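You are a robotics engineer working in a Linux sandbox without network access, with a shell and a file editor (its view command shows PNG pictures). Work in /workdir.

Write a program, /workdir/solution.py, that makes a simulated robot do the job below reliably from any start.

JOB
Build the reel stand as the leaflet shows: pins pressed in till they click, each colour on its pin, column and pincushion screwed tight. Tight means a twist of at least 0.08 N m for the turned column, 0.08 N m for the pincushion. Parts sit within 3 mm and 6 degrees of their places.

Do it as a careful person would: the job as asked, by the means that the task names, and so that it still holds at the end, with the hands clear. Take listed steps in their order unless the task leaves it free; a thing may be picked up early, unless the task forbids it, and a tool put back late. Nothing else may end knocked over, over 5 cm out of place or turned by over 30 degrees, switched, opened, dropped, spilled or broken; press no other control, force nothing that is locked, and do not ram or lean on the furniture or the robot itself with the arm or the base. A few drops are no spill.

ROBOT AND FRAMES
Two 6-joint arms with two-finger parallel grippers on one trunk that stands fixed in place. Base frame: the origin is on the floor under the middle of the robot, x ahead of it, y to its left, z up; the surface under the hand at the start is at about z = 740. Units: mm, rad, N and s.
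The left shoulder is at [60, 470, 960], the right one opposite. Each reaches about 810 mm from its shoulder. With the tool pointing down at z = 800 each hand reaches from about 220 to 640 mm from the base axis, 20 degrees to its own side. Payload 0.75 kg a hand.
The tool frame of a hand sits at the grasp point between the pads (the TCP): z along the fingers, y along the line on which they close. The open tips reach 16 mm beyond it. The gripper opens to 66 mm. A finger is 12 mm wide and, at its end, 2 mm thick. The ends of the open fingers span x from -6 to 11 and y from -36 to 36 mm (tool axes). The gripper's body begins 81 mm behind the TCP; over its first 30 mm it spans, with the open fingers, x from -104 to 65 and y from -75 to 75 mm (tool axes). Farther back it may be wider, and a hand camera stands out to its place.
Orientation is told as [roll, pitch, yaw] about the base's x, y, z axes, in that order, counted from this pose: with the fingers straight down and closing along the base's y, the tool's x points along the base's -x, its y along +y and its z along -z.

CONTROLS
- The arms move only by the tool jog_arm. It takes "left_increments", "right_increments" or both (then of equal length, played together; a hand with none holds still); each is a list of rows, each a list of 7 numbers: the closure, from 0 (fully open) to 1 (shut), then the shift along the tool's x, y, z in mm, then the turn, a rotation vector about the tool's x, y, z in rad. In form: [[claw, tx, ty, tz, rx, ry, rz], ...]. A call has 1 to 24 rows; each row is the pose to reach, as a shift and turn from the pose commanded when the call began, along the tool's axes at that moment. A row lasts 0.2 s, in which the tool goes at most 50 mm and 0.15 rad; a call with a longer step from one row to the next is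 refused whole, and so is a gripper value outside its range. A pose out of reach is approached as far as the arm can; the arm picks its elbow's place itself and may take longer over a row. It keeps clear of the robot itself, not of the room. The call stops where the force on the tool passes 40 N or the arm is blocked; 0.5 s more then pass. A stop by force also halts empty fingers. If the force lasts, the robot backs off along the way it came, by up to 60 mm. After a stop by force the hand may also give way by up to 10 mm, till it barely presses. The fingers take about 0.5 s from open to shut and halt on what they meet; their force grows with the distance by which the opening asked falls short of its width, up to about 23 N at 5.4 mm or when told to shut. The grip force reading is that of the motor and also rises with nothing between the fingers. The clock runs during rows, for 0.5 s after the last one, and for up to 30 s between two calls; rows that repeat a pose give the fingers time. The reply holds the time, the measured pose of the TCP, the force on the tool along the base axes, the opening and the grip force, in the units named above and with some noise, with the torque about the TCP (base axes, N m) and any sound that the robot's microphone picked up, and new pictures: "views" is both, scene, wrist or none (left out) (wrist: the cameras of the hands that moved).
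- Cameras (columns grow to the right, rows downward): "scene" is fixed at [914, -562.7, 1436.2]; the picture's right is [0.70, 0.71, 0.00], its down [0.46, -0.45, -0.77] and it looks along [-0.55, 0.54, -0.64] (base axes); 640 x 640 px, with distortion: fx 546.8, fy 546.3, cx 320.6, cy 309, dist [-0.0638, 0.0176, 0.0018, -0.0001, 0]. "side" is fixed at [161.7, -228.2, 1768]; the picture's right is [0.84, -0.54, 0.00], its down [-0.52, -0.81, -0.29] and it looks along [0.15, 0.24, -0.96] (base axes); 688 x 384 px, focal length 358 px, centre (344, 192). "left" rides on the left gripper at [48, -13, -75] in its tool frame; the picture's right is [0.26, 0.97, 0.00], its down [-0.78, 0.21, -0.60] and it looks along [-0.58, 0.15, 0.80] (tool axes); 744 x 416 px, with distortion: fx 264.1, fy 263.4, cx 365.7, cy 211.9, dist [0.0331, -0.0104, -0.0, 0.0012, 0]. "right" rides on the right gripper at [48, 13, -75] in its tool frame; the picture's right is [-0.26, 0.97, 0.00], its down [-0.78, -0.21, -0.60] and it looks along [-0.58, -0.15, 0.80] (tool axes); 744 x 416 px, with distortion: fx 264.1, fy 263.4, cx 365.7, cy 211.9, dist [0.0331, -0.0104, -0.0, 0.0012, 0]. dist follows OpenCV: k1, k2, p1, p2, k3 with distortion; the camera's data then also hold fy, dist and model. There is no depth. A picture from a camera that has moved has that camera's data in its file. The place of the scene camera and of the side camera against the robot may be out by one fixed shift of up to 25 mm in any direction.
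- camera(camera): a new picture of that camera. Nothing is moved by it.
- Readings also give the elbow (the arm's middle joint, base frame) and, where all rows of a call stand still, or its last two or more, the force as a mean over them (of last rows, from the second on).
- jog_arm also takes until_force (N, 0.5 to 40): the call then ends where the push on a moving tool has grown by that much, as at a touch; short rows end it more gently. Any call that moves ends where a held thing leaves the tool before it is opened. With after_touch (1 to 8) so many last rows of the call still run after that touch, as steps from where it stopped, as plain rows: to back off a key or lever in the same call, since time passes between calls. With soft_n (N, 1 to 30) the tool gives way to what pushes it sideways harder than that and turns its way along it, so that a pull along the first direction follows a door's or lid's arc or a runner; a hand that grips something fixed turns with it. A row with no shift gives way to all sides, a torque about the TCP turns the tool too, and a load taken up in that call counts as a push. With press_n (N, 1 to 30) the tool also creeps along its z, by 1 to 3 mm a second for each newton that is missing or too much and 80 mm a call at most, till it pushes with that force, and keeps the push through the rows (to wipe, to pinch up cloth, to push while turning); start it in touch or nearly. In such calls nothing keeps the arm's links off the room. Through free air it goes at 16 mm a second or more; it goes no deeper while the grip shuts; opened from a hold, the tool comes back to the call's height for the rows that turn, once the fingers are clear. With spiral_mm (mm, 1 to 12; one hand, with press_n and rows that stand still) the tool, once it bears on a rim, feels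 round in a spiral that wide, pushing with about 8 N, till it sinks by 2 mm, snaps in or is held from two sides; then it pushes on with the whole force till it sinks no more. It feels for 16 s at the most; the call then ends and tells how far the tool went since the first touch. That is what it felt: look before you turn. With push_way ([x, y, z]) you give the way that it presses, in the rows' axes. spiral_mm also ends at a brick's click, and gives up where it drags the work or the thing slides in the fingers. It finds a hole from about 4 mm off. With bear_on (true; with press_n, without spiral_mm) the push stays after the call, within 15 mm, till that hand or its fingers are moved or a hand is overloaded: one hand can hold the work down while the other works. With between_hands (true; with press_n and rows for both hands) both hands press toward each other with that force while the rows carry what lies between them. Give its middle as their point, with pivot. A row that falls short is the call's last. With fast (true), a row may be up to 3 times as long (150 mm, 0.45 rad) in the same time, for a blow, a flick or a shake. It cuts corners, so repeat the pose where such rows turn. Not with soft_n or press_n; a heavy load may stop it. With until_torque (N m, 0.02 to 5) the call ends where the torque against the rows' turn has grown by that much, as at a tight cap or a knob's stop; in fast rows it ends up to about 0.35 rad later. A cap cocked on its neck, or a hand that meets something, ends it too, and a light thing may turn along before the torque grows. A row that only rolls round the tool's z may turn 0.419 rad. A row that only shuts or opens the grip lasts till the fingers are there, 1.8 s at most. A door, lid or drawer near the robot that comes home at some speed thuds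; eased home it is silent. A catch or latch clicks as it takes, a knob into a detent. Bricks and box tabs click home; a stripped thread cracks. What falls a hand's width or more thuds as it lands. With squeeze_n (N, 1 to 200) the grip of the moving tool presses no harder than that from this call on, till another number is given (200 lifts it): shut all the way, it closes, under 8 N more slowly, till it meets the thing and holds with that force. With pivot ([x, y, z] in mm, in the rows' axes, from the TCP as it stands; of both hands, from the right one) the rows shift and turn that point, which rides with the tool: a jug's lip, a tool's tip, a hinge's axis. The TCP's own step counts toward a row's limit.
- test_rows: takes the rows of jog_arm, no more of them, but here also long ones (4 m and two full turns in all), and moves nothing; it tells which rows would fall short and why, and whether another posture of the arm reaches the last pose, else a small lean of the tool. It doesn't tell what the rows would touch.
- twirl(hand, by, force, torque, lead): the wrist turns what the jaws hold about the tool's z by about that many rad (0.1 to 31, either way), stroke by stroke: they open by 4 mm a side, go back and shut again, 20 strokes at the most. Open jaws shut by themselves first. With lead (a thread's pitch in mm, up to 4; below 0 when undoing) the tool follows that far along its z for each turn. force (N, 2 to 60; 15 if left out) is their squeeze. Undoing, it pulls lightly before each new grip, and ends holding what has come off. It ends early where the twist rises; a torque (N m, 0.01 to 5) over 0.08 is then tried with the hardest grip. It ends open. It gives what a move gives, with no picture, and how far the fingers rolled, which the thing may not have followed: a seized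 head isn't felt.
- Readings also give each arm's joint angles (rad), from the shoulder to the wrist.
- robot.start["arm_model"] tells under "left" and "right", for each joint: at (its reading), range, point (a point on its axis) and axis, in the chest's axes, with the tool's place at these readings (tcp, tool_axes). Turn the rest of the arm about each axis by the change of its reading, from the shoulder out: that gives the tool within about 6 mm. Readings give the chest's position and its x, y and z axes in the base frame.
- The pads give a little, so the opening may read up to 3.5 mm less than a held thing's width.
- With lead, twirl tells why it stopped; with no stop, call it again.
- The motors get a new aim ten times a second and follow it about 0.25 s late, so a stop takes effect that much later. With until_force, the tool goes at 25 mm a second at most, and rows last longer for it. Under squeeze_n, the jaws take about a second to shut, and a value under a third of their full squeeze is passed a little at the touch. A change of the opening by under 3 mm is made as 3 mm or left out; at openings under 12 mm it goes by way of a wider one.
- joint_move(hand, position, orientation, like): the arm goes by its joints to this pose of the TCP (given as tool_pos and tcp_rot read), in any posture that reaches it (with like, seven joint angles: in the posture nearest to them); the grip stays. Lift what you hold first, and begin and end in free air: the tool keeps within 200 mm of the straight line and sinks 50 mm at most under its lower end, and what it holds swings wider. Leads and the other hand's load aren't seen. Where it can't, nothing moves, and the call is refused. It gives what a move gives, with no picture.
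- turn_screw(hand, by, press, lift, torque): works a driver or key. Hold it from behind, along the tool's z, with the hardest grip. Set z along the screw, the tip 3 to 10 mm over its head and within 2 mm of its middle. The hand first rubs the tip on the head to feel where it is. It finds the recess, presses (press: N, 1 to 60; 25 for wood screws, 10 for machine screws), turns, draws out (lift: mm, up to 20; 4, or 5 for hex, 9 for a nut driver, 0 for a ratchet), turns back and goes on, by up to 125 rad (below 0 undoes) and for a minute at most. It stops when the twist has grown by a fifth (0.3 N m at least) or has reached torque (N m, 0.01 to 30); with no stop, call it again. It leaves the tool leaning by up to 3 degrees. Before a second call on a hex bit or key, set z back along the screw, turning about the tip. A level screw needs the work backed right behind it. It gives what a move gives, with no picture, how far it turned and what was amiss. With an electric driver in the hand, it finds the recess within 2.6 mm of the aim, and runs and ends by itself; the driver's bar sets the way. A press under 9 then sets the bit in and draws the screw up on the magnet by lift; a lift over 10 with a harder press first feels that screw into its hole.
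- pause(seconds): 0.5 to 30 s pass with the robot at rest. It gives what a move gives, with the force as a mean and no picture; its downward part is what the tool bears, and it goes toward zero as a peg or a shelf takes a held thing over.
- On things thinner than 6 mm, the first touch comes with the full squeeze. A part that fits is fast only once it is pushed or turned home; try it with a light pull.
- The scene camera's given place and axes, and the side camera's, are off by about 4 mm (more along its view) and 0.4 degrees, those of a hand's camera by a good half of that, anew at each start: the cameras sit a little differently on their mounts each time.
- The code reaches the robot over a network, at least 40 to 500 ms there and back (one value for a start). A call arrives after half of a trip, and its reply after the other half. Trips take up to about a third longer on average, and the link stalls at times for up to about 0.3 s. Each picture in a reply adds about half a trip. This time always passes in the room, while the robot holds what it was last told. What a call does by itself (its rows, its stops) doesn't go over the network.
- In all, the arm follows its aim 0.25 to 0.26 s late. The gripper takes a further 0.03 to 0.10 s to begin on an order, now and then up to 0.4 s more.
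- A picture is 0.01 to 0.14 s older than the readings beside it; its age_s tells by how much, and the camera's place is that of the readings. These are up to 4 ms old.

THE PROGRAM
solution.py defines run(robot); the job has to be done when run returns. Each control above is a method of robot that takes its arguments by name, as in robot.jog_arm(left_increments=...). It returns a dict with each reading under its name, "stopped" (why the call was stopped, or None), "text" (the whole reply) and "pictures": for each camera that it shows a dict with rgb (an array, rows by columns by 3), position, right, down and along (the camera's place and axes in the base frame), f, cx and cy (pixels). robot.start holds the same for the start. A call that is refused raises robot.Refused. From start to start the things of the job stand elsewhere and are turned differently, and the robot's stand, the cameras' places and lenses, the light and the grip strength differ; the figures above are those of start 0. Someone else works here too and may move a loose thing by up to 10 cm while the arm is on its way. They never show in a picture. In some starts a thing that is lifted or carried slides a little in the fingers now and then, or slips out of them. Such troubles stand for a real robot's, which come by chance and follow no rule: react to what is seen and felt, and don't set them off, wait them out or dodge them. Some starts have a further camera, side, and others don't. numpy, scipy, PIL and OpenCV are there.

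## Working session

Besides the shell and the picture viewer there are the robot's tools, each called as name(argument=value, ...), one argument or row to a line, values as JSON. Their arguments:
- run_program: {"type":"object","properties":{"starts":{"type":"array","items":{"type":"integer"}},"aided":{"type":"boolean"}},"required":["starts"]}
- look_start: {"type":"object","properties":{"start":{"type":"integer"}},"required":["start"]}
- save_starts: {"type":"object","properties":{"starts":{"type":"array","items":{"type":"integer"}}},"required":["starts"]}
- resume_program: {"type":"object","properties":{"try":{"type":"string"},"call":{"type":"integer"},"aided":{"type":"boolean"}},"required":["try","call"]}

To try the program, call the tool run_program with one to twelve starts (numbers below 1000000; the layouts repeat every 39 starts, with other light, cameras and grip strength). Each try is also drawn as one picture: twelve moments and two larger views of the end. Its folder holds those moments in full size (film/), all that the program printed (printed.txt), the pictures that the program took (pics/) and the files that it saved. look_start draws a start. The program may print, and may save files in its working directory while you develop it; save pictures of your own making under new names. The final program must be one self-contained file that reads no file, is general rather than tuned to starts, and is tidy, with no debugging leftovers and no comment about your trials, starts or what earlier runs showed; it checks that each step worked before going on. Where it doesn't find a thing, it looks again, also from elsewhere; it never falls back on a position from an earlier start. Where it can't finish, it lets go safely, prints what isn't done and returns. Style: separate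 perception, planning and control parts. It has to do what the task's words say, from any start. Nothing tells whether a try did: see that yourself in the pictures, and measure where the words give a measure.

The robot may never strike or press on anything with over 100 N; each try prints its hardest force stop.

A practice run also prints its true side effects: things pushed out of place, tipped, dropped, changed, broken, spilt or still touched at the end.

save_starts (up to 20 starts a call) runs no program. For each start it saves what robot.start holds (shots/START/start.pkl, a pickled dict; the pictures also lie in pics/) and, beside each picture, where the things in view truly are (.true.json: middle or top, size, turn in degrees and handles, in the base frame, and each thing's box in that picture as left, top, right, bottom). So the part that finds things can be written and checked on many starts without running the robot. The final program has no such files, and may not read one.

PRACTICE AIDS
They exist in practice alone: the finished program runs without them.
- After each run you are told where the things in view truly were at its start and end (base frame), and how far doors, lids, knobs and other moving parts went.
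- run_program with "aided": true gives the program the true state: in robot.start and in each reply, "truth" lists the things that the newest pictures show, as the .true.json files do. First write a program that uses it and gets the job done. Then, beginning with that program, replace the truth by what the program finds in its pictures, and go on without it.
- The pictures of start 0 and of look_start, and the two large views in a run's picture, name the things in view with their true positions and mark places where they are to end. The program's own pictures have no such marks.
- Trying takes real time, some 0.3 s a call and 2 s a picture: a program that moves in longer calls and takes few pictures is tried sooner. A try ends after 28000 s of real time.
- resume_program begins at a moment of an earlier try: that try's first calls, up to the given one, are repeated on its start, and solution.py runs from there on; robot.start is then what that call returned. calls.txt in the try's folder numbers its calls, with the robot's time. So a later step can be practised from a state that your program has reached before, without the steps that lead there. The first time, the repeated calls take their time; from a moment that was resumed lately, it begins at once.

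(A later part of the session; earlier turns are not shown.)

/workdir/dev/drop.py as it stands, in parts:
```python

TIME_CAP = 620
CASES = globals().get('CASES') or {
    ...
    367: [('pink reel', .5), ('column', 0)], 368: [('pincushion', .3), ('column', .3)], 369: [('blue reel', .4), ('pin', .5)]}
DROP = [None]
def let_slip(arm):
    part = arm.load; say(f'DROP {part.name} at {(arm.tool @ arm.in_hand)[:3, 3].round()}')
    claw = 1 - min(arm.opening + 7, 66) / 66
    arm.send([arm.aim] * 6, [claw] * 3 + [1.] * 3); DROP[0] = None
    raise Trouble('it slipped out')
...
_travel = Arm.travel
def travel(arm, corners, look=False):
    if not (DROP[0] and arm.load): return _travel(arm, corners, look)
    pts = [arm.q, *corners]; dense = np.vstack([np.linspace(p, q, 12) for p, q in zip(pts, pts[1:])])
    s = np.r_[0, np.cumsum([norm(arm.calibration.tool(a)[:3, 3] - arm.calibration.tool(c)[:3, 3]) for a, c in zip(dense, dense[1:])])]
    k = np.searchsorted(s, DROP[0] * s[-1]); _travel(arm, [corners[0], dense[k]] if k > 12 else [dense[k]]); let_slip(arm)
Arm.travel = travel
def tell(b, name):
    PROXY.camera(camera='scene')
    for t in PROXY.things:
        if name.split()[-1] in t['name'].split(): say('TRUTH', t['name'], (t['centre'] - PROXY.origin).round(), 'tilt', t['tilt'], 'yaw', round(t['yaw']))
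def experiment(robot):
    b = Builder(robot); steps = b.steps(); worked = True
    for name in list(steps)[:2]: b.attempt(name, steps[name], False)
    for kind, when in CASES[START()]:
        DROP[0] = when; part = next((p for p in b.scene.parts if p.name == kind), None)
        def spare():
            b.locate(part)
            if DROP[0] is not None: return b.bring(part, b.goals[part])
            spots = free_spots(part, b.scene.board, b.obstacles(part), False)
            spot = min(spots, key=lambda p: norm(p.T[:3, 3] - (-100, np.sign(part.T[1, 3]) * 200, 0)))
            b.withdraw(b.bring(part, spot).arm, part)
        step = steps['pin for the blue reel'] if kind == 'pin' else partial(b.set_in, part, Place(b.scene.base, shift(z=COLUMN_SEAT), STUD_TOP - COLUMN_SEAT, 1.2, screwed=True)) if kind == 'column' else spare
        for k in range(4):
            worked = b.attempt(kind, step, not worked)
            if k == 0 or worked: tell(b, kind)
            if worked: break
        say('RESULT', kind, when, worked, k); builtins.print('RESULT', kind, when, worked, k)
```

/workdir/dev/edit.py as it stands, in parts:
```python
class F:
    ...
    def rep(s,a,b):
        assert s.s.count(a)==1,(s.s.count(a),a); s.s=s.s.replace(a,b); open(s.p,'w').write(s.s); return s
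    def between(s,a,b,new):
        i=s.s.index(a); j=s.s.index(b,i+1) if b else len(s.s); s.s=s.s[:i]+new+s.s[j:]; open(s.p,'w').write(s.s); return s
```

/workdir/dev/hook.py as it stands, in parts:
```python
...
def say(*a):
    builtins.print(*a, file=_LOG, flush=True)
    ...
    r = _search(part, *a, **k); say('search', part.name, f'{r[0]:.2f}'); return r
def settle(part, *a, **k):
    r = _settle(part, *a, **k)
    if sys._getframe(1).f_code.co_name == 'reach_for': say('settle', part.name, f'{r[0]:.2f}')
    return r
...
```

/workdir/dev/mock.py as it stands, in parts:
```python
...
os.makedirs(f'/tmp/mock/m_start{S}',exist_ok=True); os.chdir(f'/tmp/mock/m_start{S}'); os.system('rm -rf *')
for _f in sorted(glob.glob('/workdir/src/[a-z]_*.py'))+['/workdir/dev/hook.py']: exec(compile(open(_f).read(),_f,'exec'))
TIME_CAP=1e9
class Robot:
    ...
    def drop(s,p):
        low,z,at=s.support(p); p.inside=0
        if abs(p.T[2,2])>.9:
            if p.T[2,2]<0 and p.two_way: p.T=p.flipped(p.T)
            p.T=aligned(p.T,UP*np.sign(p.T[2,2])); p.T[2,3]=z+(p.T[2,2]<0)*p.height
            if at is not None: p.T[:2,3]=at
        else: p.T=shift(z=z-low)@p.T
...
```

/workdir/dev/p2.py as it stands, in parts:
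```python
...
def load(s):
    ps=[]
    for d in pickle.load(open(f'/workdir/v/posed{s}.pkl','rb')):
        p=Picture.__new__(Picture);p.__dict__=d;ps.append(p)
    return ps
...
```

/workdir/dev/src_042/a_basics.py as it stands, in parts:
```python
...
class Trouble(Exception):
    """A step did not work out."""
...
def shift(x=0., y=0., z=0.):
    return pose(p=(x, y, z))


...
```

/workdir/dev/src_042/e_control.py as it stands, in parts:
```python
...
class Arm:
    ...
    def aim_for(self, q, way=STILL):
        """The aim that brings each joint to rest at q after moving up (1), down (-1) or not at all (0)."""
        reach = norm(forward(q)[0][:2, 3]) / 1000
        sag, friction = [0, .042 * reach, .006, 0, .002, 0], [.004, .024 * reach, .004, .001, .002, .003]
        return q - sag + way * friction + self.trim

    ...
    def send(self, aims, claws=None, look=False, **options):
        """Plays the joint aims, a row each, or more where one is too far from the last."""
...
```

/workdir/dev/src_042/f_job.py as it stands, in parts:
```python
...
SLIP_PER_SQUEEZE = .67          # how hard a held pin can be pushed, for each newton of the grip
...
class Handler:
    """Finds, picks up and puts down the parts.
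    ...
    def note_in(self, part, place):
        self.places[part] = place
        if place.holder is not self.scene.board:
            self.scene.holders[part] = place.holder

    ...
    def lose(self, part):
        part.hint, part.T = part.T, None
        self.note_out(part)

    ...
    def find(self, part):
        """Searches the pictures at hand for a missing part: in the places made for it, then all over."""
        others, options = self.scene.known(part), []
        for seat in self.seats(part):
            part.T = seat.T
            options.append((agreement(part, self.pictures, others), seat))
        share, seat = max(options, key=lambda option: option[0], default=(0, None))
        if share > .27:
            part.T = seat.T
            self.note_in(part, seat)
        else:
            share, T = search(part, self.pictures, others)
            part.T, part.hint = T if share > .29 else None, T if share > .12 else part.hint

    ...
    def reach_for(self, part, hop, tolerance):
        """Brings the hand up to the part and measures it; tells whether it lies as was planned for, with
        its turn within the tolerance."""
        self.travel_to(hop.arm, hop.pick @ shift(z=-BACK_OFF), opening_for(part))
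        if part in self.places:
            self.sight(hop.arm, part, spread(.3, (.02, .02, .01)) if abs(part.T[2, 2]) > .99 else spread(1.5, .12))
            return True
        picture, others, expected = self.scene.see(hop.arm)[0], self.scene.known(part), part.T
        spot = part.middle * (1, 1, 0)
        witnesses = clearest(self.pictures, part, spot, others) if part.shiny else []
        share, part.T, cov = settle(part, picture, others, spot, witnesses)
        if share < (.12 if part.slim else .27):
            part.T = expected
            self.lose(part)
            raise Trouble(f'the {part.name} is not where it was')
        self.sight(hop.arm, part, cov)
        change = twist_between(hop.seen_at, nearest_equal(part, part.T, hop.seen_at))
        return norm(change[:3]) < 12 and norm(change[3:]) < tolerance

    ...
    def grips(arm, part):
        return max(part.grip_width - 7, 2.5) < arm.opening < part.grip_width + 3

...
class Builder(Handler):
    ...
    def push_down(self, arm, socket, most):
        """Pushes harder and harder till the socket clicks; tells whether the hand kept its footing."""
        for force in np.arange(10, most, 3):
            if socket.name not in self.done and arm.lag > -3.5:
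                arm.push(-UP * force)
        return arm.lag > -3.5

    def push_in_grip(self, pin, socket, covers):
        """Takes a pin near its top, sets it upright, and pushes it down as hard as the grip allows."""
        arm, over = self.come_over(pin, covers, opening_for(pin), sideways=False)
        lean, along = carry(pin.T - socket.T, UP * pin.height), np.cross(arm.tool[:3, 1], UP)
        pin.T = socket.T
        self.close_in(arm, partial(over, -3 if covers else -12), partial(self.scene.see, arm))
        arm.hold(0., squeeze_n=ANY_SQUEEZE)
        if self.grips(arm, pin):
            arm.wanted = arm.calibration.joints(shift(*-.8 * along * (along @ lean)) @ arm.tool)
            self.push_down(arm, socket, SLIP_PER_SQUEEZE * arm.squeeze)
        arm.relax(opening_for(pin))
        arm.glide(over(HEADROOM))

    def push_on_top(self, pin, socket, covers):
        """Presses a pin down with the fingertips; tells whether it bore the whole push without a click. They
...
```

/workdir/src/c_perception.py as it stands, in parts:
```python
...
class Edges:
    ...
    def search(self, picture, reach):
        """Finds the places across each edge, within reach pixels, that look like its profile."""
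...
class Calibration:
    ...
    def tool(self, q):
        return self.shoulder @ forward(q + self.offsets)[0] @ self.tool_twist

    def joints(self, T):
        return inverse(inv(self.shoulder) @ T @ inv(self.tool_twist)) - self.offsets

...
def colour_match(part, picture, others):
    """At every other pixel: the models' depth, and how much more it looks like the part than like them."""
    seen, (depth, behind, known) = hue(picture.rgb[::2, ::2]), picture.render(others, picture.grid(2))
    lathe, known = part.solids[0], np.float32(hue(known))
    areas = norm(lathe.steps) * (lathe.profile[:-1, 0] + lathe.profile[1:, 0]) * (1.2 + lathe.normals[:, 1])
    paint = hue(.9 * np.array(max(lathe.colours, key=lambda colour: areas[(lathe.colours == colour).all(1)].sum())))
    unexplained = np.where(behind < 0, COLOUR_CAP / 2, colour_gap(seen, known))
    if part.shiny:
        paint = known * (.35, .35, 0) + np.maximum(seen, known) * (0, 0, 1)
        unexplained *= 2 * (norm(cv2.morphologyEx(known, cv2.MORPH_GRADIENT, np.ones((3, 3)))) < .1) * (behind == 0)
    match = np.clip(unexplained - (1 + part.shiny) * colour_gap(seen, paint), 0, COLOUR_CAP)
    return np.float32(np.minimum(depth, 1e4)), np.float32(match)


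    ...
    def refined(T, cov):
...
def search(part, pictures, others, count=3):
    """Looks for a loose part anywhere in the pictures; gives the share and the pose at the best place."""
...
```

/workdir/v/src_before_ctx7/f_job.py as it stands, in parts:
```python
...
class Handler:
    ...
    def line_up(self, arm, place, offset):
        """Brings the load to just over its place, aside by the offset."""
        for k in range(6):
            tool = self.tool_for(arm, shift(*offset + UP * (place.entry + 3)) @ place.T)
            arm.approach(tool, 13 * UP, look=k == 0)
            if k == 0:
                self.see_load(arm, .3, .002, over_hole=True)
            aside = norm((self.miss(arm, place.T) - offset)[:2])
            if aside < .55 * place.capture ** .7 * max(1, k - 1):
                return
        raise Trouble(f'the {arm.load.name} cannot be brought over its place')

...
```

```bash
cd /workdir && python - <<'EOF'
exec(open('dev/edit.py').read())
f=F('c_perception.py')
f.rep('''    if part.shiny:
        results += [refined(''','''    if part.shiny or part.slim:
        results += [refined(''')
f=F('f_job.py')
f.rep('''        if share > .27:
            part.T = seat.T
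            self.note_in(part, seat)
        else:
            share, T = search(part, self.pictures, others)
''','''        if share > (.4 if part.slim else .27):
            part.T = seat.T
            self.note_in(part, seat)
        else:
            share, T = (search_pin if part.slim else search)(part, self.pictures, others)
''')
f.rep("spot, others) if part.shiny else []","spot, others) if part.shiny or part.slim else []")
f.rep('''        if self.grips(arm, pin):
            arm.wanted = arm.calibration.joints(shift(*-.8 * along * (along @ lean)) @ arm.tool)
            self.push_down(arm, socket, SLIP_PER_SQUEEZE * arm.squeeze)
''','''        if self.grips(arm, pin):
            arm.wanted = arm.calibration.joints(shift(*-.8 * along * (along @ lean)) @ arm.tool)
            self.push_down(arm, socket, SLIP_PER_SQUEEZE * arm.squeeze)
        elif not covers:
            self.lose(pin)
            raise Trouble(f'the fingers missed the {pin.name}')
''')
f=F('dev/drop.py')
f.between('TIME_CAP','DROP = [None]','''TIME_CAP = 700
CASES = {370 + k: [('pin', w)] for k, w in enumerate((.15, .25, .35, .45, .55, .65, .2, .3))}
CASES.update({378: [('column', .2), ('red reel', .7)], 379: [('column', .4), ('green reel', .7)], 380: [('pincushion', .15), ('column', .1)], 381: [('upper tier', .15), ('yellow reel', .6)]})
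''')
f.rep("_travel(arm, [corners[0], dense[k]] if k > 12 else [dense[k]]); let_slip(arm)",
"""s1 = s[k] + 50
    aims = [arm.aim_for(np.array([np.interp(x, s, j) for j in dense.T])) for x in np.linspace(0, min(s1, s[-1]), int(s1 / 25) + 1)[1:]]
    say(f'DROP {arm.load.name} at {(arm.calibration.tool(dense[k]) @ arm.in_hand)[:3, 3].round()}'); DROP[0] = None; LAST[:] = [arm.load]
    arm.send(aims + aims[-1:] * 3, [1.] * (len(aims) - 1) + [1 - min(arm.opening + 7, 66) / 66] * 2 + [1.] * 2); arm.wanted = arm.q
    raise Trouble('it slipped out')""")
f.rep("DROP = [None]\ndef","DROP, LAST = [None], []\ndef")
f.rep("def tell(b, name):","""_plan = Handler.plan
def plan(b, part, goal):
    hop = _plan(b, part, goal)
    return hop._replace(cost=1e3) if part.slim and LAST and part is not LAST[0] and sys._getframe(1).f_code.co_name == '<lambda>' else hop
Handler.plan = plan
def tell(b, name):""")
f.rep("for k in range(4):","for k in range(6):")
f.rep("if k == 0 or worked: tell(b, kind)","tell(b, kind)")
f=F('dev/hook.py')
f.rep("def settle(part, *a, **k):","""_search_pin = globals().get('search_pin')
def search_pin(part, *a, **k):
    r = _search_pin(part, *a, **k); say('search', part.name, f'{r[0]:.2f}'); return r
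def settle(part, *a, **k):""")
EOF
./build.sh dev/hook.py dev/drop.py; python dev/names.py
```

```text
2662 solution.py
unused ['TIME_CAP', 'copy', 'experiment', 'overlay', 'restore', 'run']
unused methods/attrs ['__getattr__', '__reduce__', 'first']
unknown attrs ['BASE_PLAY', 'CELL', 'LASTING', 'LOCAL', 'TIER_PLAY', '_replace', 'arc', 'arm', 'seen_at']
long lines [2469, 2478, 2487, 2489, 2490, 2497, 2498, 2499, 2502, 2505, 2515, 2517, 2526, 2528, 2533, 2538, 2539, 2554, 2569, 2577, 2588, 2614, 2630, 2632, 2633, 2634, 2640, 2645, 2657]
```

run_program(
  starts=[370,371,372,373,374,375,376,377,378,379,380,381],
  aided=true,
)

```text
start 370: the program ran to its end; ended at 263 s after 83 calls; force stops 0; side effects: none; picture: runs/044_start370/film.png
truly, at the start (base frame, mm): large reel middle [273.0, -64.0, 764.0], turned 95.0 degrees; large reel middle [304.0, 25.0, 767.0], turned 6.0 degrees; large reel middle [472.0, 60.0, 767.0], turned 122.0 degrees; large reel middle [401.0, 95.0, 767.0], turned 51.0 degrees; small reel middle [363.0, -532.0, 754.0], turned -73.0 degrees; small reel middle [294.0, -398.0, 760.0], turned 116.0 degrees; small reel middle [603.0, -285.0, 760.0], turned -5.0 degrees; upper tier middle [522.0, -500.0, 765.0], turned -23.0 degrees; silver thimble middle [297.0, -240.0, 757.0], turned 28.0 degrees; reel pin middle [543.0, 175.0, 774.0], turned -90.0 degrees; reel pin middle [543.0, 120.0, 774.0], turned -90.0 degrees; reel pin middle [543.0, 65.0, 774.0], turned -90.0 degrees; reel pin middle [543.0, 10.0, 774.0], turned -90.0 degrees; turned column middle [548.0, -280.0, 807.0], turned -90.0 degrees; pincushion middle [371.0, -46.0, 766.0], turned 81.0 degrees; stand parts board middle [448.0, -140.0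, 749.0], turned -90.0 degrees
truly, at the end (base frame, mm): large reel middle [273.0, -64.0, 764.0], turned 95.0 degrees; large reel middle [304.0, 25.0, 767.0], turned 6.0 degrees; large reel middle [472.0, 60.0, 767.0], turned 122.0 degrees; large reel middle [401.0, 95.0, 767.0], turned 51.0 degrees; small reel middle [363.0, -532.0, 754.0], turned -73.0 degrees; small reel middle [294.0, -398.0, 760.0], turned 116.0 degrees; small reel middle [603.0, -285.0, 760.0], turned -5.0 degrees; upper tier middle [522.0, -500.0, 765.0], turned -23.0 degrees; silver thimble middle [297.0, -240.0, 757.0], turned 28.0 degrees; reel pin middle [543.0, 175.0, 774.0], turned -90.0 degrees; reel pin middle [538.0, -185.0, 791.0], turned -141.0 degrees; reel pin middle [543.0, 65.0, 774.0], turned -90.0 degrees; reel pin middle [551.0, -49.0, 758.0], turned -130.0 degrees; turned column middle [548.0, -280.0, 807.0], turned -90.0 degrees; pincushion middle [371.0, -46.0, 766.0], turned 81.0 degrees; stand foot middle [493.0, -140.0, 760.0], turned -90.0 degrees
pin: it slipped out
pin: the pin 4 is not where it was
RESULT pin 0.15 True 2

start 371: the program ran to its end; ended at 243 s after 82 calls; force stops 0; side effects: none; picture: runs/044_start371/film.png
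truly, at the start (base frame, mm): large reel middle [278.0, 105.0, 767.0], turned 43.0 degrees; large reel middle [373.0, 128.0, 767.0], turned -141.0 degrees; large reel middle [276.0, -151.0, 767.0], turned 121.0 degrees; large reel middle [326.0, 197.0, 767.0], turned 70.0 degrees; small reel middle [423.0, -374.0, 760.0], turned -28.0 degrees; small reel middle [350.0, -439.0, 760.0], turned -11.0 degrees; small reel middle [281.0, -228.0, 760.0], turned -128.0 degrees; upper tier middle [488.0, -495.0, 765.0], turned 9.0 degrees; silver thimble middle [451.0, 1.0, 757.0], turned -43.0 degrees; reel pin middle [493.0, 175.0, 774.0], turned -90.0 degrees; reel pin middle [493.0, 120.0, 774.0], turned -90.0 degrees; reel pin middle [493.0, 65.0, 774.0], turned -90.0 degrees; reel pin middle [493.0, 10.0, 774.0], turned -90.0 degrees; turned column middle [498.0, -280.0, 807.0], turned -90.0 degrees; pincushion middle [319.0, -63.0, 766.0], turned 88.0 degrees; stand parts board middle [398.0, -140.0, 749.0], turned -90.0 degrees
truly, at the end (base frame, mm): large reel middle [278.0, 105.0, 767.0], turned 43.0 degrees; large reel middle [373.0, 128.0, 767.0], turned -141.0 degrees; large reel middle [276.0, -151.0, 767.0], turned 121.0 degrees; large reel middle [326.0, 197.0, 767.0], turned 70.0 degrees; small reel middle [423.0, -374.0, 760.0], turned -28.0 degrees; small reel middle [350.0, -439.0, 760.0], turned -11.0 degrees; small reel middle [281.0, -228.0, 760.0], turned -128.0 degrees; upper tier middle [488.0, -495.0, 765.0], turned 9.0 degrees; silver thimble middle [451.0, 1.0, 757.0], turned -43.0 degrees; reel pin middle [488.0, -185.0, 791.0], turned -158.0 degrees; reel pin middle [493.0, 120.0, 774.0], turned -90.0 degrees; reel pin middle [493.0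, 65.0, 774.0], turned -90.0 degrees; reel pin middle [509.0, -85.0, 765.0], turned -177.0 degrees; turned column middle [498.0, -280.0, 807.0], turned -90.0 degrees; pincushion middle [319.0, -63.0, 766.0], turned 88.0 degrees; stand foot middle [443.0, -140.0, 760.0], turned -90.0 degrees
pin: it slipped out
RESULT pin 0.25 True 1

start 372: the program ran to its end; ended at 511 s after 180 calls; force stops 0; side effects: none; picture: runs/044_start372/film.png
truly, at the start (base frame, mm): large reel middle [447.0, 9.0, 767.0], turned 92.0 degrees; large reel middle [220.0, 101.0, 764.0], turned 105.0 degrees; large reel middle [352.0, 7.0, 767.0], turned 96.0 degrees; large reel middle [280.0, 29.0, 767.0], turned 154.0 degrees; small reel middle [350.0, -530.0, 760.0], turned -70.0 degrees; small reel middle [303.0, -446.0, 760.0], turned -74.0 degrees; small reel middle [358.0, -338.0, 760.0], turned -52.0 degrees; upper tier middle [485.0, -420.0, 765.0], turned -104.0 degrees; silver thimble middle [295.0, -343.0, 757.0], turned 2.0 degrees; reel pin middle [493.0, 125.0, 774.0], turned -90.0 degrees; reel pin middle [493.0, 70.0, 774.0], turned -90.0 degrees; reel pin middle [493.0, 15.0, 774.0], turned -90.0 degrees; reel pin middle [493.0, -40.0, 774.0], turned -90.0 degrees; turned column middle [498.0, -330.0, 807.0], turned -90.0 degrees; pincushion middle [317.0, -97.0, 766.0], turned 136.0 degrees; stand foot middle [443.0, -190.0, 760.0], turned -90.0 degrees
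truly, at the end (base frame, mm): large reel middle [447.0, 9.0, 767.0], turned 92.0 degrees; large reel middle [220.0, 101.0, 764.0], turned 105.0 degrees; large reel middle [352.0, 7.0, 767.0], turned 96.0 degrees; large reel middle [280.0, 29.0, 767.0], turned 154.0 degrees; small reel middle [350.0, -530.0, 760.0], turned -70.0 degrees; small reel middle [303.0, -446.0, 760.0], turned -74.0 degrees; small reel middle [358.0, -338.0, 760.0], turned -52.0 degrees; upper tier middle [485.0, -420.0, 765.0], turned -104.0 degrees; silver thimble middle [295.0, -343.0, 757.0], turned 2.0 degrees; reel pin middle [493.0, 125.0, 774.0], turned -90.0 degrees; reel pin middle [493.0, 70.0, 774.0], turned -90.0 degrees; reel pin middle [493.0, 15.0, 774.0], turned -90.0 degrees; reel pin middle [487.0, -236.0, 790.0], turned 21.0 degrees; turned column middle [498.0, -330.0, 807.0], turned -90.0 degrees; pincushion middle [317.0, -97.0, 766.0], turned 136.0 degrees; stand foot middle [443.0, -190.0, 760.0], turned -90.0 degrees
pin: it slipped out
pin: the fingers missed the pin 4
pin: the pin did not click
pin: the pin did not click
pin: the pin did not click
pin: the pin did not click
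RESULT pin 0.35 False 5

start 373: the program ran to its end; ended at 420 s after 192 calls; force stops 0; side effects: none; picture: runs/044_start373/film.png
truly, at the start (base frame, mm): large reel middle [372.0, 262.0, 767.0], turned -73.0 degrees; large reel middle [431.0, 215.0, 767.0], turned 169.0 degrees; large reel middle [271.0, 268.0, 764.0], turned -49.0 degrees; large reel middle [368.0, 203.0, 767.0], turned 163.0 degrees; small reel middle [397.0, -292.0, 760.0], turned -9.0 degrees; small reel middle [428.0, -209.0, 760.0], turned -31.0 degrees; small reel middle [504.0, 138.0, 760.0], turned -80.0 degrees; upper tier middle [546.0, -237.0, 765.0], turned -70.0 degrees; silver thimble middle [316.0, -160.0, 757.0], turned -83.0 degrees; reel pin middle [543.0, 325.0, 774.0], turned -90.0 degrees; reel pin middle [543.0, 270.0, 774.0], turned -90.0 degrees; reel pin middle [543.0, 215.0, 774.0], turned -90.0 degrees; reel pin middle [543.0, 160.0, 774.0], turned -90.0 degrees; turned column middle [548.0, -130.0, 807.0], turned -90.0 degrees; pincushion middle [348.0, -18.0, 766.0], turned -164.0 degrees; stand parts board middle [448.0, 10.0, 749.0], turned -90.0 degrees
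truly, at the end (base frame, mm): large reel middle [372.0, 262.0, 767.0], turned -73.0 degrees; large reel middle [431.0, 215.0, 767.0], turned 169.0 degrees; large reel middle [270.0, 268.0, 764.0], turned -49.0 degrees; large reel middle [368.0, 203.0, 767.0], turned 163.0 degrees; small reel middle [397.0, -292.0, 760.0], turned -9.0 degrees; small reel middle [428.0, -209.0, 760.0], turned -31.0 degrees; small reel middle [504.0, 138.0, 760.0], turned -80.0 degrees; upper tier middle [546.0, -237.0, 765.0], turned -70.0 degrees; silver thimble middle [316.0, -160.0, 757.0], turned -83.0 degrees; reel pin middle [543.0, 325.0, 774.0], turned -90.0 degrees; reel pin middle [543.0, 270.0, 774.0], turned -90.0 degrees; reel pin middle [543.0, 215.0, 774.0], turned -90.0 degrees; reel pin middle [535.0, -38.0, 790.0], turned -40.0 degrees; turned column middle [548.0, -130.0, 807.0], turned -90.0 degrees; pincushion middle [348.0, -18.0, 766.0], turned -164.0 degrees; stand foot middle [492.0, 9.0, 760.0], turned -90.0 degrees
pin: it slipped out
pin: the pin did not click
pin: the pin did not click
pin: the pin did not click
pin: the pin did not click
pin: the pin did not click
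RESULT pin 0.45 False 5

start 374: the program ran to its end; ended at 365 s after 98 calls; force stops 0; side effects: none; picture: runs/044_start374/film.png
truly, at the start (base frame, mm): large reel middle [449.0, 231.0, 767.0], turned -90.0 degrees; large reel middle [279.0, 210.0, 765.0], turned -138.0 degrees; large reel middle [481.0, 175.0, 767.0], turned -52.0 degrees; large reel middle [313.0, 337.0, 767.0], turned -29.0 degrees; small reel middle [326.0, -257.0, 760.0], turned -32.0 degrees; small reel middle [485.0, -400.0, 760.0], turned -70.0 degrees; small reel middle [352.0, -99.0, 760.0], turned 110.0 degrees; upper tier middle [328.0, -429.0, 764.0], turned 141.0 degrees; silver thimble middle [427.0, -198.0, 757.0], turned 180.0 degrees; reel pin middle [543.0, 275.0, 774.0], turned -90.0 degrees; reel pin middle [543.0, 220.0, 774.0], turned -90.0 degrees; reel pin middle [543.0, 165.0, 774.0], turned -90.0 degrees; reel pin middle [543.0, 110.0, 774.0], turned -90.0 degrees; turned column middle [548.0, -180.0, 807.0], turned -90.0 degrees; pincushion middle [378.0, 122.0, 766.0], turned -75.0 degrees; stand parts board middle [448.0, -40.0, 749.0], turned -90.0 degrees
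truly, at the end (base frame, mm): large reel middle [449.0, 231.0, 767.0], turned -90.0 degrees; large reel middle [279.0, 210.0, 765.0], turned -138.0 degrees; large reel middle [481.0, 175.0, 767.0], turned -52.0 degrees; large reel middle [313.0, 337.0, 767.0], turned -29.0 degrees; small reel middle [326.0, -257.0, 760.0], turned -32.0 degrees; small reel middle [485.0, -400.0, 760.0], turned -70.0 degrees; small reel middle [352.0, -99.0, 760.0], turned 110.0 degrees; upper tier middle [328.0, -429.0, 764.0], turned 141.0 degrees; silver thimble middle [427.0, -198.0, 757.0], turned 180.0 degrees; reel pin middle [537.0, -86.0, 791.0], turned -138.0 degrees; reel pin middle [543.0, 165.0, 774.0], turned -90.0 degrees; reel pin middle [543.0, 110.0, 774.0], turned -90.0 degrees; turned column middle [548.0, -180.0, 807.0], turned -90.0 degrees; pincushion middle [378.0, 122.0, 766.0], turned -75.0 degrees; stand foot middle [493.0, -40.0, 760.0], turned -90.0 degrees; stand parts board middle [448.0, -40.0, 749.0], turned -90.0 degrees
pin: it slipped out
pin: the pin 3 does not get to its place
RESULT pin 0.55 True 2

start 375: the program ran to its end; ended at 492 s after 172 calls; force stops 0; side effects: none; picture: runs/044_start375/film.png
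truly, at the start (base frame, mm): large reel middle [294.0, 121.0, 767.0], turned -119.0 degrees; large reel middle [474.0, 103.0, 767.0], turned 4.0 degrees; large reel middle [271.0, -22.0, 764.0], turned 73.0 degrees; large reel middle [395.0, 319.0, 767.0], turned 54.0 degrees; small reel middle [332.0, -380.0, 760.0], turned 168.0 degrees; small reel middle [623.0, -232.0, 754.0], turned 113.0 degrees; small reel middle [483.0, 60.0, 760.0], turned 94.0 degrees; upper tier middle [450.0, -398.0, 765.0], turned 165.0 degrees; silver thimble middle [407.0, -219.0, 757.0], turned 29.0 degrees; reel pin middle [543.0, 275.0, 774.0], turned -90.0 degrees; reel pin middle [543.0, 220.0, 774.0], turned -90.0 degrees; reel pin middle [543.0, 165.0, 774.0], turned -90.0 degrees; reel pin middle [543.0, 110.0, 774.0], turned -90.0 degrees; turned column middle [548.0, -180.0, 807.0], turned -90.0 degrees; pincushion middle [390.0, 109.0, 766.0], turned -132.0 degrees; stand parts board middle [448.0, -40.0, 749.0], turned -90.0 degrees
truly, at the end (base frame, mm): large reel middle [294.0, 121.0, 767.0], turned -119.0 degrees; large reel middle [474.0, 103.0, 767.0], turned 4.0 degrees; large reel middle [271.0, -22.0, 764.0], turned 73.0 degrees; large reel middle [395.0, 319.0, 767.0], turned 54.0 degrees; small reel middle [332.0, -380.0, 760.0], turned 168.0 degrees; small reel middle [623.0, -232.0, 754.0], turned 113.0 degrees; small reel middle [483.0, 60.0, 760.0], turned 94.0 degrees; upper tier middle [450.0, -398.0, 765.0], turned 165.0 degrees; silver thimble middle [407.0, -219.0, 757.0], turned 29.0 degrees; reel pin middle [538.0, -85.0, 791.0], turned -135.0 degrees; reel pin middle [543.0, 220.0, 774.0], turned -90.0 degrees; reel pin middle [543.0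, -67.0, 765.0], turned -116.0 degrees; reel pin middle [543.0, 110.0, 774.0], turned -90.0 degrees; turned column middle [548.0, -180.0, 807.0], turned -90.0 degrees; pincushion middle [390.0, 109.0, 766.0], turned -132.0 degrees; stand foot middle [493.0, -40.0, 760.0], turned -90.0 degrees
pin: it slipped out
pin: the pin 2 is not where it was
RESULT pin 0.65 True 2

start 376: the program ran to its end; ended at 356 s after 95 calls; force stops 0; side effects: none; picture: runs/044_start376/film.png
truly, at the start (base frame, mm): large reel middle [354.0, 283.0, 767.0], turned 155.0 degrees; large reel middle [463.0, 279.0, 767.0], turned -151.0 degrees; large reel middle [479.0, 114.0, 767.0], turned -95.0 degrees; large reel middle [540.0, 256.0, 767.0], turned 123.0 degrees; small reel middle [368.0, -374.0, 760.0], turned -136.0 degrees; small reel middle [361.0, -290.0, 760.0], turned 163.0 degrees; small reel middle [525.0, -229.0, 760.0], turned -85.0 degrees; upper tier middle [525.0, -361.0, 765.0], turned 123.0 degrees; silver thimble middle [377.0, -74.0, 757.0], turned -41.0 degrees; reel pin middle [593.0, 225.0, 774.0], turned -90.0 degrees; reel pin middle [593.0, 170.0, 774.0], turned -90.0 degrees; reel pin middle [593.0, 115.0, 774.0], turned -90.0 degrees; reel pin middle [593.0, 60.0, 774.0], turned -90.0 degrees; turned column middle [598.0, -230.0, 807.0], turned -90.0 degrees; pincushion middle [407.0, 71.0, 766.0], turned 71.0 degrees; stand parts board middle [498.0, -90.0, 749.0], turned -90.0 degrees
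truly, at the end (base frame, mm): large reel middle [354.0, 283.0, 767.0], turned 155.0 degrees; large reel middle [463.0, 279.0, 767.0], turned -151.0 degrees; large reel middle [479.0, 114.0, 767.0], turned -95.0 degrees; large reel middle [540.0, 256.0, 767.0], turned 123.0 degrees; small reel middle [368.0, -374.0, 760.0], turned -136.0 degrees; small reel middle [361.0, -290.0, 760.0], turned 163.0 degrees; small reel middle [525.0, -229.0, 760.0], turned -85.0 degrees; upper tier middle [525.0, -361.0, 765.0], turned 123.0 degrees; silver thimble middle [377.0, -74.0, 757.0], turned -41.0 degrees; reel pin middle [593.0, 225.0, 774.0], turned -90.0 degrees; reel pin middle [593.0, 170.0, 774.0], turned -90.0 degrees; reel pin middle [578.0, 42.0, 749.0], turned 175.0 degrees; turned column middle [598.0, -230.0, 807.0], turned -90.0 degrees; pincushion middle [407.0, 71.0, 766.0], turned 71.0 degrees; stand foot middle [543.0, -90.0, 760.0], turned -90.0 degrees; stand parts board middle [498.0, -90.0, 749.0], turned -90.0 degrees
pin: it slipped out
pin: the fingers missed the pin 4
pin: the fingers missed the pin 4
pin: the fingers missed the pin 4
pin: no grip brings the pin 4 to its place
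pin: the left arm was stopped: out of reach
RESULT pin 0.2 False 5

start 377: the program ran to its end; ended at 316 s after 87 calls; force stops 0; side effects: none; picture: runs/044_start377/film.png
truly, at the start (base frame, mm): large reel middle [388.0, 237.0, 767.0], turned -90.0 degrees; large reel middle [374.0, 5.0, 767.0], turned -22.0 degrees; large reel middle [342.0, 137.0, 767.0], turned 38.0 degrees; large reel middle [455.0, 279.0, 767.0], turned -33.0 degrees; small reel middle [466.0, -490.0, 751.0], turned -173.0 degrees; small reel middle [485.0, -313.0, 760.0], turned -117.0 degrees; small reel middle [427.0, -143.0, 760.0], turned 93.0 degrees; upper tier middle [396.0, -349.0, 765.0], turned -169.0 degrees; silver thimble middle [348.0, -149.0, 757.0], turned -171.0 degrees; reel pin middle [593.0, 225.0, 774.0], turned -90.0 degrees; reel pin middle [593.0, 170.0, 774.0], turned -90.0 degrees; reel pin middle [593.0, 115.0, 774.0], turned -90.0 degrees; reel pin middle [593.0, 60.0, 774.0], turned -90.0 degrees; turned column middle [598.0, -230.0, 807.0], turned -90.0 degrees; pincushion middle [420.0, -83.0, 766.0], turned -111.0 degrees; stand parts board middle [498.0, -90.0, 749.0], turned -90.0 degrees
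truly, at the end (base frame, mm): large reel middle [388.0, 237.0, 767.0], turned -90.0 degrees; large reel middle [374.0, 5.0, 767.0], turned -22.0 degrees; large reel middle [342.0, 137.0, 767.0], turned 38.0 degrees; large reel middle [455.0, 279.0, 767.0], turned -33.0 degrees; small reel middle [466.0, -490.0, 751.0], turned -173.0 degrees; small reel middle [485.0, -313.0, 760.0], turned -117.0 degrees; small reel middle [427.0, -143.0, 760.0], turned 93.0 degrees; upper tier middle [396.0, -349.0, 765.0], turned -169.0 degrees; silver thimble middle [348.0, -149.0, 757.0], turned -171.0 degrees; reel pin middle [593.0, 225.0, 774.0], turned -90.0 degrees; reel pin middle [593.0, 170.0, 774.0], turned -90.0 degrees; reel pin middle [593.0, 115.0, 774.0], turned -90.0 degrees; reel pin middle [588.0, -135.0, 791.0], turned 161.0 degrees; turned column middle [598.0, -230.0, 807.0], turned -90.0 degrees; pincushion middle [420.0, -83.0, 766.0], turned -111.0 degrees; stand foot middle [543.0, -90.0, 760.0], turned -90.0 degrees
pin: it slipped out
pin: the pin 4 does not get to its place
RESULT pin 0.3 True 2

start 378: the program ran to its end; ended at 263 s after 89 calls; force stops 0; side effects: none; picture: runs/044_start378/film.png
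truly, at the start (base frame, mm): large reel middle [315.0, 13.0, 767.0], turned -23.0 degrees; large reel middle [501.0, 181.0, 767.0], turned 156.0 degrees; large reel middle [458.0, 69.0, 767.0], turned -167.0 degrees; large reel middle [359.0, 130.0, 767.0], turned 25.0 degrees; small reel middle [296.0, -488.0, 760.0], turned 176.0 degrees; small reel middle [382.0, -439.0, 760.0], turned -77.0 degrees; small reel middle [414.0, -306.0, 760.0], turned 155.0 degrees; upper tier middle [498.0, -511.0, 765.0], turned -112.0 degrees; silver thimble middle [483.0, -73.0, 757.0], turned -136.0 degrees; reel pin middle [543.0, 125.0, 774.0], turned -90.0 degrees; reel pin middle [543.0, 70.0, 774.0], turned -90.0 degrees; reel pin middle [543.0, 15.0, 774.0], turned -90.0 degrees; reel pin middle [543.0, -40.0, 774.0], turned -90.0 degrees; turned column middle [548.0, -330.0, 807.0], turned -90.0 degrees; pincushion middle [375.0, -191.0, 766.0], turned -148.0 degrees; stand parts board middle [448.0, -190.0, 749.0], turned -90.0 degrees
truly, at the end (base frame, mm): large reel middle [397.0, 10.0, 767.0], turned -114.0 degrees; large reel middle [501.0, 181.0, 767.0], turned 156.0 degrees; large reel middle [458.0, 69.0, 767.0], turned -167.0 degrees; large reel middle [359.0, 130.0, 767.0], turned 25.0 degrees; small reel middle [296.0, -488.0, 760.0], turned 176.0 degrees; small reel middle [382.0, -439.0, 760.0], turned -77.0 degrees; small reel middle [414.0, -306.0, 760.0], turned 155.0 degrees; upper tier middle [498.0, -511.0, 765.0], turned -112.0 degrees; silver thimble middle [483.0, -73.0, 757.0], turned -136.0 degrees; reel pin middle [543.0, 125.0, 774.0], turned -90.0 degrees; reel pin middle [543.0, 70.0, 774.0], turned -90.0 degrees; reel pin middle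 [543.0, 15.0, 774.0], turned -90.0 degrees; turned column middle [493.0, -190.0, 828.0], turned 125.0 degrees; pincushion middle [375.0, -191.0, 766.0], turned -148.0 degrees; stand parts board middle [448.0, -190.0, 749.0], turned -90.0 degrees; stand foot middle [493.0, -190.0, 760.0], turned -90.0 degrees
column: it slipped out
RESULT column 0.2 True 1
red reel: it slipped out
RESULT red reel 0.7 True 1

start 379: the program ran to its end; ended at 363 s after 114 calls; force stops 0; side effects: none; picture: runs/044_start379/film.png
truly, at the start (base frame, mm): large reel middle [288.0, 300.0, 765.0], turned 130.0 degrees; large reel middle [403.0, 85.0, 767.0], turned 134.0 degrees; large reel middle [503.0, 181.0, 767.0], turned 131.0 degrees; large reel middle [310.0, 114.0, 767.0], turned 97.0 degrees; small reel middle [357.0, -431.0, 760.0], turned 140.0 degrees; small reel middle [302.0, -420.0, 760.0], turned 13.0 degrees; small reel middle [265.0, -279.0, 751.0], turned 81.0 degrees; upper tier middle [481.0, -355.0, 765.0], turned -113.0 degrees; silver thimble middle [482.0, -205.0, 757.0], turned -170.0 degrees; reel pin middle [543.0, 225.0, 774.0], turned -90.0 degrees; reel pin middle [543.0, 170.0, 774.0], turned -90.0 degrees; reel pin middle [543.0, 115.0, 774.0], turned -90.0 degrees; reel pin middle [543.0, 60.0, 774.0], turned -90.0 degrees; turned column middle [548.0, -230.0, 807.0], turned -90.0 degrees; pincushion middle [348.0, -78.0, 766.0], turned 44.0 degrees; stand parts board middle [448.0, -90.0, 749.0], turned -90.0 degrees
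truly, at the end (base frame, mm): large reel middle [288.0, 300.0, 765.0], turned 130.0 degrees; large reel middle [403.0, 85.0, 767.0], turned 134.0 degrees; large reel middle [503.0, 181.0, 767.0], turned 131.0 degrees; large reel middle [393.0, 159.0, 767.0], turned 52.0 degrees; small reel middle [357.0, -431.0, 760.0], turned 140.0 degrees; small reel middle [302.0, -420.0, 760.0], turned 13.0 degrees; small reel middle [265.0, -279.0, 751.0], turned 81.0 degrees; upper tier middle [481.0, -355.0, 765.0], turned -113.0 degrees; silver thimble middle [392.0, -294.0, 755.0], turned -120.0 degrees; reel pin middle [543.0, 225.0, 774.0], turned -90.0 degrees; reel pin middle [543.0, 170.0, 774.0], turned -90.0 degrees; reel pin middle [543.0, 115.0, 774.0], turned -90.0 degrees; reel pin middle [543.0, 60.0, 774.0], turned -90.0 degrees; turned column middle [493.0, -90.0, 828.0], turned 13.0 degrees; pincushion middle [348.0, -78.0, 766.0], turned 44.0 degrees; stand parts board middle [448.0, -90.0, 749.0], turned -90.0 degrees
column: it slipped out
RESULT column 0.4 True 1
green reel: it slipped out
RESULT green reel 0.7 True 1

start 380: the program ran to its end; ended at 241 s after 73 calls; force stops 0; side effects: none; picture: runs/044_start380/film.png
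truly, at the start (base frame, mm): large reel middle [343.0, 182.0, 767.0], turned 89.0 degrees; large reel middle [440.0, 311.0, 767.0], turned 150.0 degrees; large reel middle [379.0, 315.0, 767.0], turned -105.0 degrees; large reel middle [331.0, -57.0, 767.0], turned 119.0 degrees; small reel middle [320.0, -403.0, 760.0], turned -76.0 degrees; small reel middle [396.0, -357.0, 760.0], turned -172.0 degrees; small reel middle [400.0, -186.0, 760.0], turned -159.0 degrees; upper tier middle [505.0, -379.0, 765.0], turned -77.0 degrees; silver thimble middle [299.0, 59.0, 757.0], turned 110.0 degrees; reel pin middle [543.0, 275.0, 774.0], turned -90.0 degrees; reel pin middle [543.0, 220.0, 774.0], turned -90.0 degrees; reel pin middle [543.0, 165.0, 774.0], turned -90.0 degrees; reel pin middle [543.0, 110.0, 774.0], turned -90.0 degrees; turned column middle [548.0, -180.0, 807.0], turned -90.0 degrees; pincushion middle [453.0, 99.0, 766.0], turned -141.0 degrees; stand parts board middle [448.0, -40.0, 749.0], turned -90.0 degrees
truly, at the end (base frame, mm): large reel middle [343.0, 182.0, 767.0], turned 89.0 degrees; large reel middle [440.0, 311.0, 767.0], turned 150.0 degrees; large reel middle [379.0, 315.0, 767.0], turned -105.0 degrees; large reel middle [331.0, -57.0, 767.0], turned 119.0 degrees; small reel middle [320.0, -403.0, 760.0], turned -76.0 degrees; small reel middle [396.0, -357.0, 760.0], turned -172.0 degrees; small reel middle [400.0, -186.0, 760.0], turned -159.0 degrees; upper tier middle [505.0, -379.0, 765.0], turned -77.0 degrees; silver thimble middle [299.0, 59.0, 757.0], turned 110.0 degrees; reel pin middle [543.0, 275.0, 774.0], turned -90.0 degrees; reel pin middle [543.0, 220.0, 774.0], turned -90.0 degrees; reel pin middle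 [543.0, 165.0, 774.0], turned -90.0 degrees; turned column middle [493.0, -40.0, 828.0], turned -14.0 degrees; pincushion middle [392.0, 110.0, 768.0], turned -102.0 degrees; stand foot middle [493.0, -40.0, 760.0], turned -90.0 degrees; stand parts board middle [448.0, -40.0, 749.0], turned -90.0 degrees
pincushion: it slipped out
RESULT pincushion 0.15 True 1
column: it slipped out
RESULT column 0.1 True 1

start 381: the program ran to its end; ended at 241 s after 69 calls; force stops 0; side effects: none; picture: runs/044_start381/film.png
truly, at the start (base frame, mm): large reel middle [326.0, -82.0, 764.0], turned -102.0 degrees; large reel middle [497.0, 89.0, 767.0], turned 75.0 degrees; large reel middle [324.0, 118.0, 764.0], turned -150.0 degrees; large reel middle [439.0, 278.0, 767.0], turned -26.0 degrees; small reel middle [585.0, -450.0, 760.0], turned -8.0 degrees; small reel middle [463.0, -422.0, 760.0], turned 79.0 degrees; small reel middle [466.0, -253.0, 760.0], turned -30.0 degrees; upper tier middle [603.0, -342.0, 765.0], turned 3.0 degrees; silver thimble middle [518.0, -208.0, 757.0], turned 123.0 degrees; reel pin middle [593.0, 225.0, 774.0], turned -90.0 degrees; reel pin middle [593.0, 170.0, 774.0], turned -90.0 degrees; reel pin middle [593.0, 115.0, 774.0], turned -90.0 degrees; reel pin middle [593.0, 60.0, 774.0], turned -90.0 degrees; turned column middle [598.0, -230.0, 807.0], turned -90.0 degrees; pincushion middle [474.0, 25.0, 766.0], turned 13.0 degrees; stand parts board middle [498.0, -90.0, 749.0], turned -90.0 degrees
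truly, at the end (base frame, mm): large reel middle [326.0, -82.0, 764.0], turned -102.0 degrees; large reel middle [444.0, 111.0, 767.0], turned 53.0 degrees; large reel middle [324.0, 118.0, 764.0], turned -150.0 degrees; large reel middle [439.0, 278.0, 767.0], turned -26.0 degrees; small reel middle [585.0, -450.0, 760.0], turned -8.0 degrees; small reel middle [463.0, -422.0, 760.0], turned 79.0 degrees; small reel middle [466.0, -253.0, 760.0], turned -30.0 degrees; upper tier middle [404.0, -339.0, 765.0], turned -84.0 degrees; silver thimble middle [518.0, -208.0, 757.0], turned 123.0 degrees; reel pin middle [593.0, 225.0, 774.0], turned -90.0 degrees; reel pin middle [593.0, 170.0, 774.0], turned -90.0 degrees; reel pin middle [593.0, 115.0, 774.0], turned -90.0 degrees; reel pin middle [593.0, 60.0, 774.0], turned -90.0 degrees; turned column middle [598.0, -230.0, 807.0], turned -90.0 degrees; pincushion middle [474.0, 25.0, 766.0], turned 13.0 degrees; stand parts board middle [498.0, -90.0, 749.0], turned -90.0 degrees
upper tier: it slipped out
RESULT upper tier 0.15 True 1
yellow reel: it slipped out
RESULT yellow reel 0.6 True 1
```

```bash
cd /workdir && cat build.sh && ./build.sh && python dev/names.py && wc -l solution.py && diff -r dev/src_042 src | head -300
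```

```text
#!/bin/bash
# build.sh [dev files...]: joins the parts into solution.py
cd /workdir
python - "$@" <<'P'
import sys,glob
s='\n\n'.join(open(f).read() for f in sorted(glob.glob('src/[a-z]_*.py')))
for f in sys.argv[1:]: s+='\n\n'+open(f).read()
open('solution.py','w').write(s)
P
python -c "import ast;ast.parse(open('/workdir/solution.py').read())" && wc -l solution.py
2440 solution.py
unused ['run']
unused methods/attrs []
unknown attrs ['BASE_PLAY', 'CELL', 'LASTING', 'LOCAL', 'TIER_PLAY', 'arc', 'arm', 'seen_at']
long lines []
2440 solution.py
diff -r dev/src_042/b_models.py src/b_models.py
154a155,156
>         radii, heights = (solids[0].profile[:-1] + solids[0].steps / 2).T
>         self.bulk = UP * np.average(heights, weights=radii ** 2 * solids[0].steps[:, 1])
158c160
<         return carry(self.T, UP * self.height / 2)
---
>         return carry(self.T, self.bulk if self.can_lie else UP * self.height / 2)
diff -r dev/src_042/c_perception.py src/c_perception.py
462a463,469
> def table_grid():
>     """Points 2 mm apart all over the table's top."""
>     floor = plane(np.arange(-270, 260, 2), np.arange(-600, 600, 2), 0)
>     floor[..., 2] = floor_at(floor)
>     return floor
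> 
> 
468,470c475
<     radius = 6. if part.shiny else max(part.radius, 5)
<     floor = plane(np.arange(-270, 260, 2), np.arange(-600, 600, 2), 0)
<     floor[..., 2] = floor_at(floor)
---
>     radius, floor = 6. if part.shiny else part.radius, table_grid()
519,520c524,525
<             cov = spread((5, 5, .4), (.01, .04, .25), rot(UP * yaw), R @ half)
<             yield pose(R, spot * (1, 1, 0) - R @ half + UP * (floor + part.radius)), cov
---
>             cov = spread((5, 5, .4), (.01, .04, .25), rot(UP * yaw), R @ part.bulk)
>             yield pose(R, spot * (1, 1, 0) - R @ part.bulk + UP * (floor + part.radius)), cov
577c582
<     if part.shiny:
---
>     if part.shiny or part.slim:
634a640,661
> 
> 
> def search_pin(pin, pictures, others):
>     """Likewise for a pin, upright or lying. It shows as a thin line that is less blue than both its sides."""
>     floor, heights = table_grid(), np.r_[pin.radius, np.linspace(6, pin.height - 4, 7)]
>     layers = np.zeros((len(heights), *floor.shape[:2], 2), np.float32)
>     for picture in pictures:
>         depth, _, known = picture.render(others, picture.grid(2))
>         depth = cv2.erode(np.float32(np.minimum(depth, 1e4) * (hue(known)[..., 1] > -.45)), np.ones((3, 3)))
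>         lines = cv2.morphologyEx(hue(cv2.blur(picture.rgb, (2, 2)))[..., 1], cv2.MORPH_BLACKHAT, np.ones((13, 13)))
>         for layer, height in zip(layers, heights):
>             uv, far = picture.project(floor + UP * height), norm(floor + UP * height - picture.eye)
>             weight = (picture.shows(uv) & (picture.sample(uv / 2, depth) > far - 15)) * picture.f / far
>             layer += np.dstack([weight * np.clip(4 * picture.sample(uv, lines) - .2, 0, 1), weight])
>     options, (x, y) = [(layers[1:].mean(0), pose())], np.mgrid[-14:15, -14:15] * 2
>     for yaw in np.arange(48) * np.pi / 48:
>         line = np.maximum(1 - np.abs(y * np.cos(yaw) - x * np.sin(yaw)) / 2, 0) * (np.hypot(x, y) < pin.height / 2)
>         lying = spin(yaw) @ pose(rot((0, np.pi / 2, 0)), (-pin.height / 2, 0, pin.radius))
>         options.append((cv2.filter2D(layers[0], -1, np.float32(line / line.sum())), lying))
>     shares = [(.6 * sums[..., 0] / (sums[..., 1] + .7), T) for sums, T in options]
>     share, T = max(shares, key=lambda option: option[0].max())
>     return share.max(), shift(*floor.reshape(-1, 3)[share.argmax()]) @ T
diff -r dev/src_042/f_job.py src/f_job.py
150c150
<         if share > .27:
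---
>         if share > (.4 if part.slim else .27):
154c154
<             share, T = search(part, self.pictures, others)
---
>             share, T = (search_pin if part.slim else search)(part, self.pictures, others)
213c213
<         witnesses = clearest(self.pictures, part, spot, others) if part.shiny else []
---
>         witnesses = clearest(self.pictures, part, spot, others) if part.shiny or part.slim else []
493a494,496
>         elif not covers:
>             self.lose(pin)
>             raise Trouble(f'the fingers missed the {pin.name}')
```

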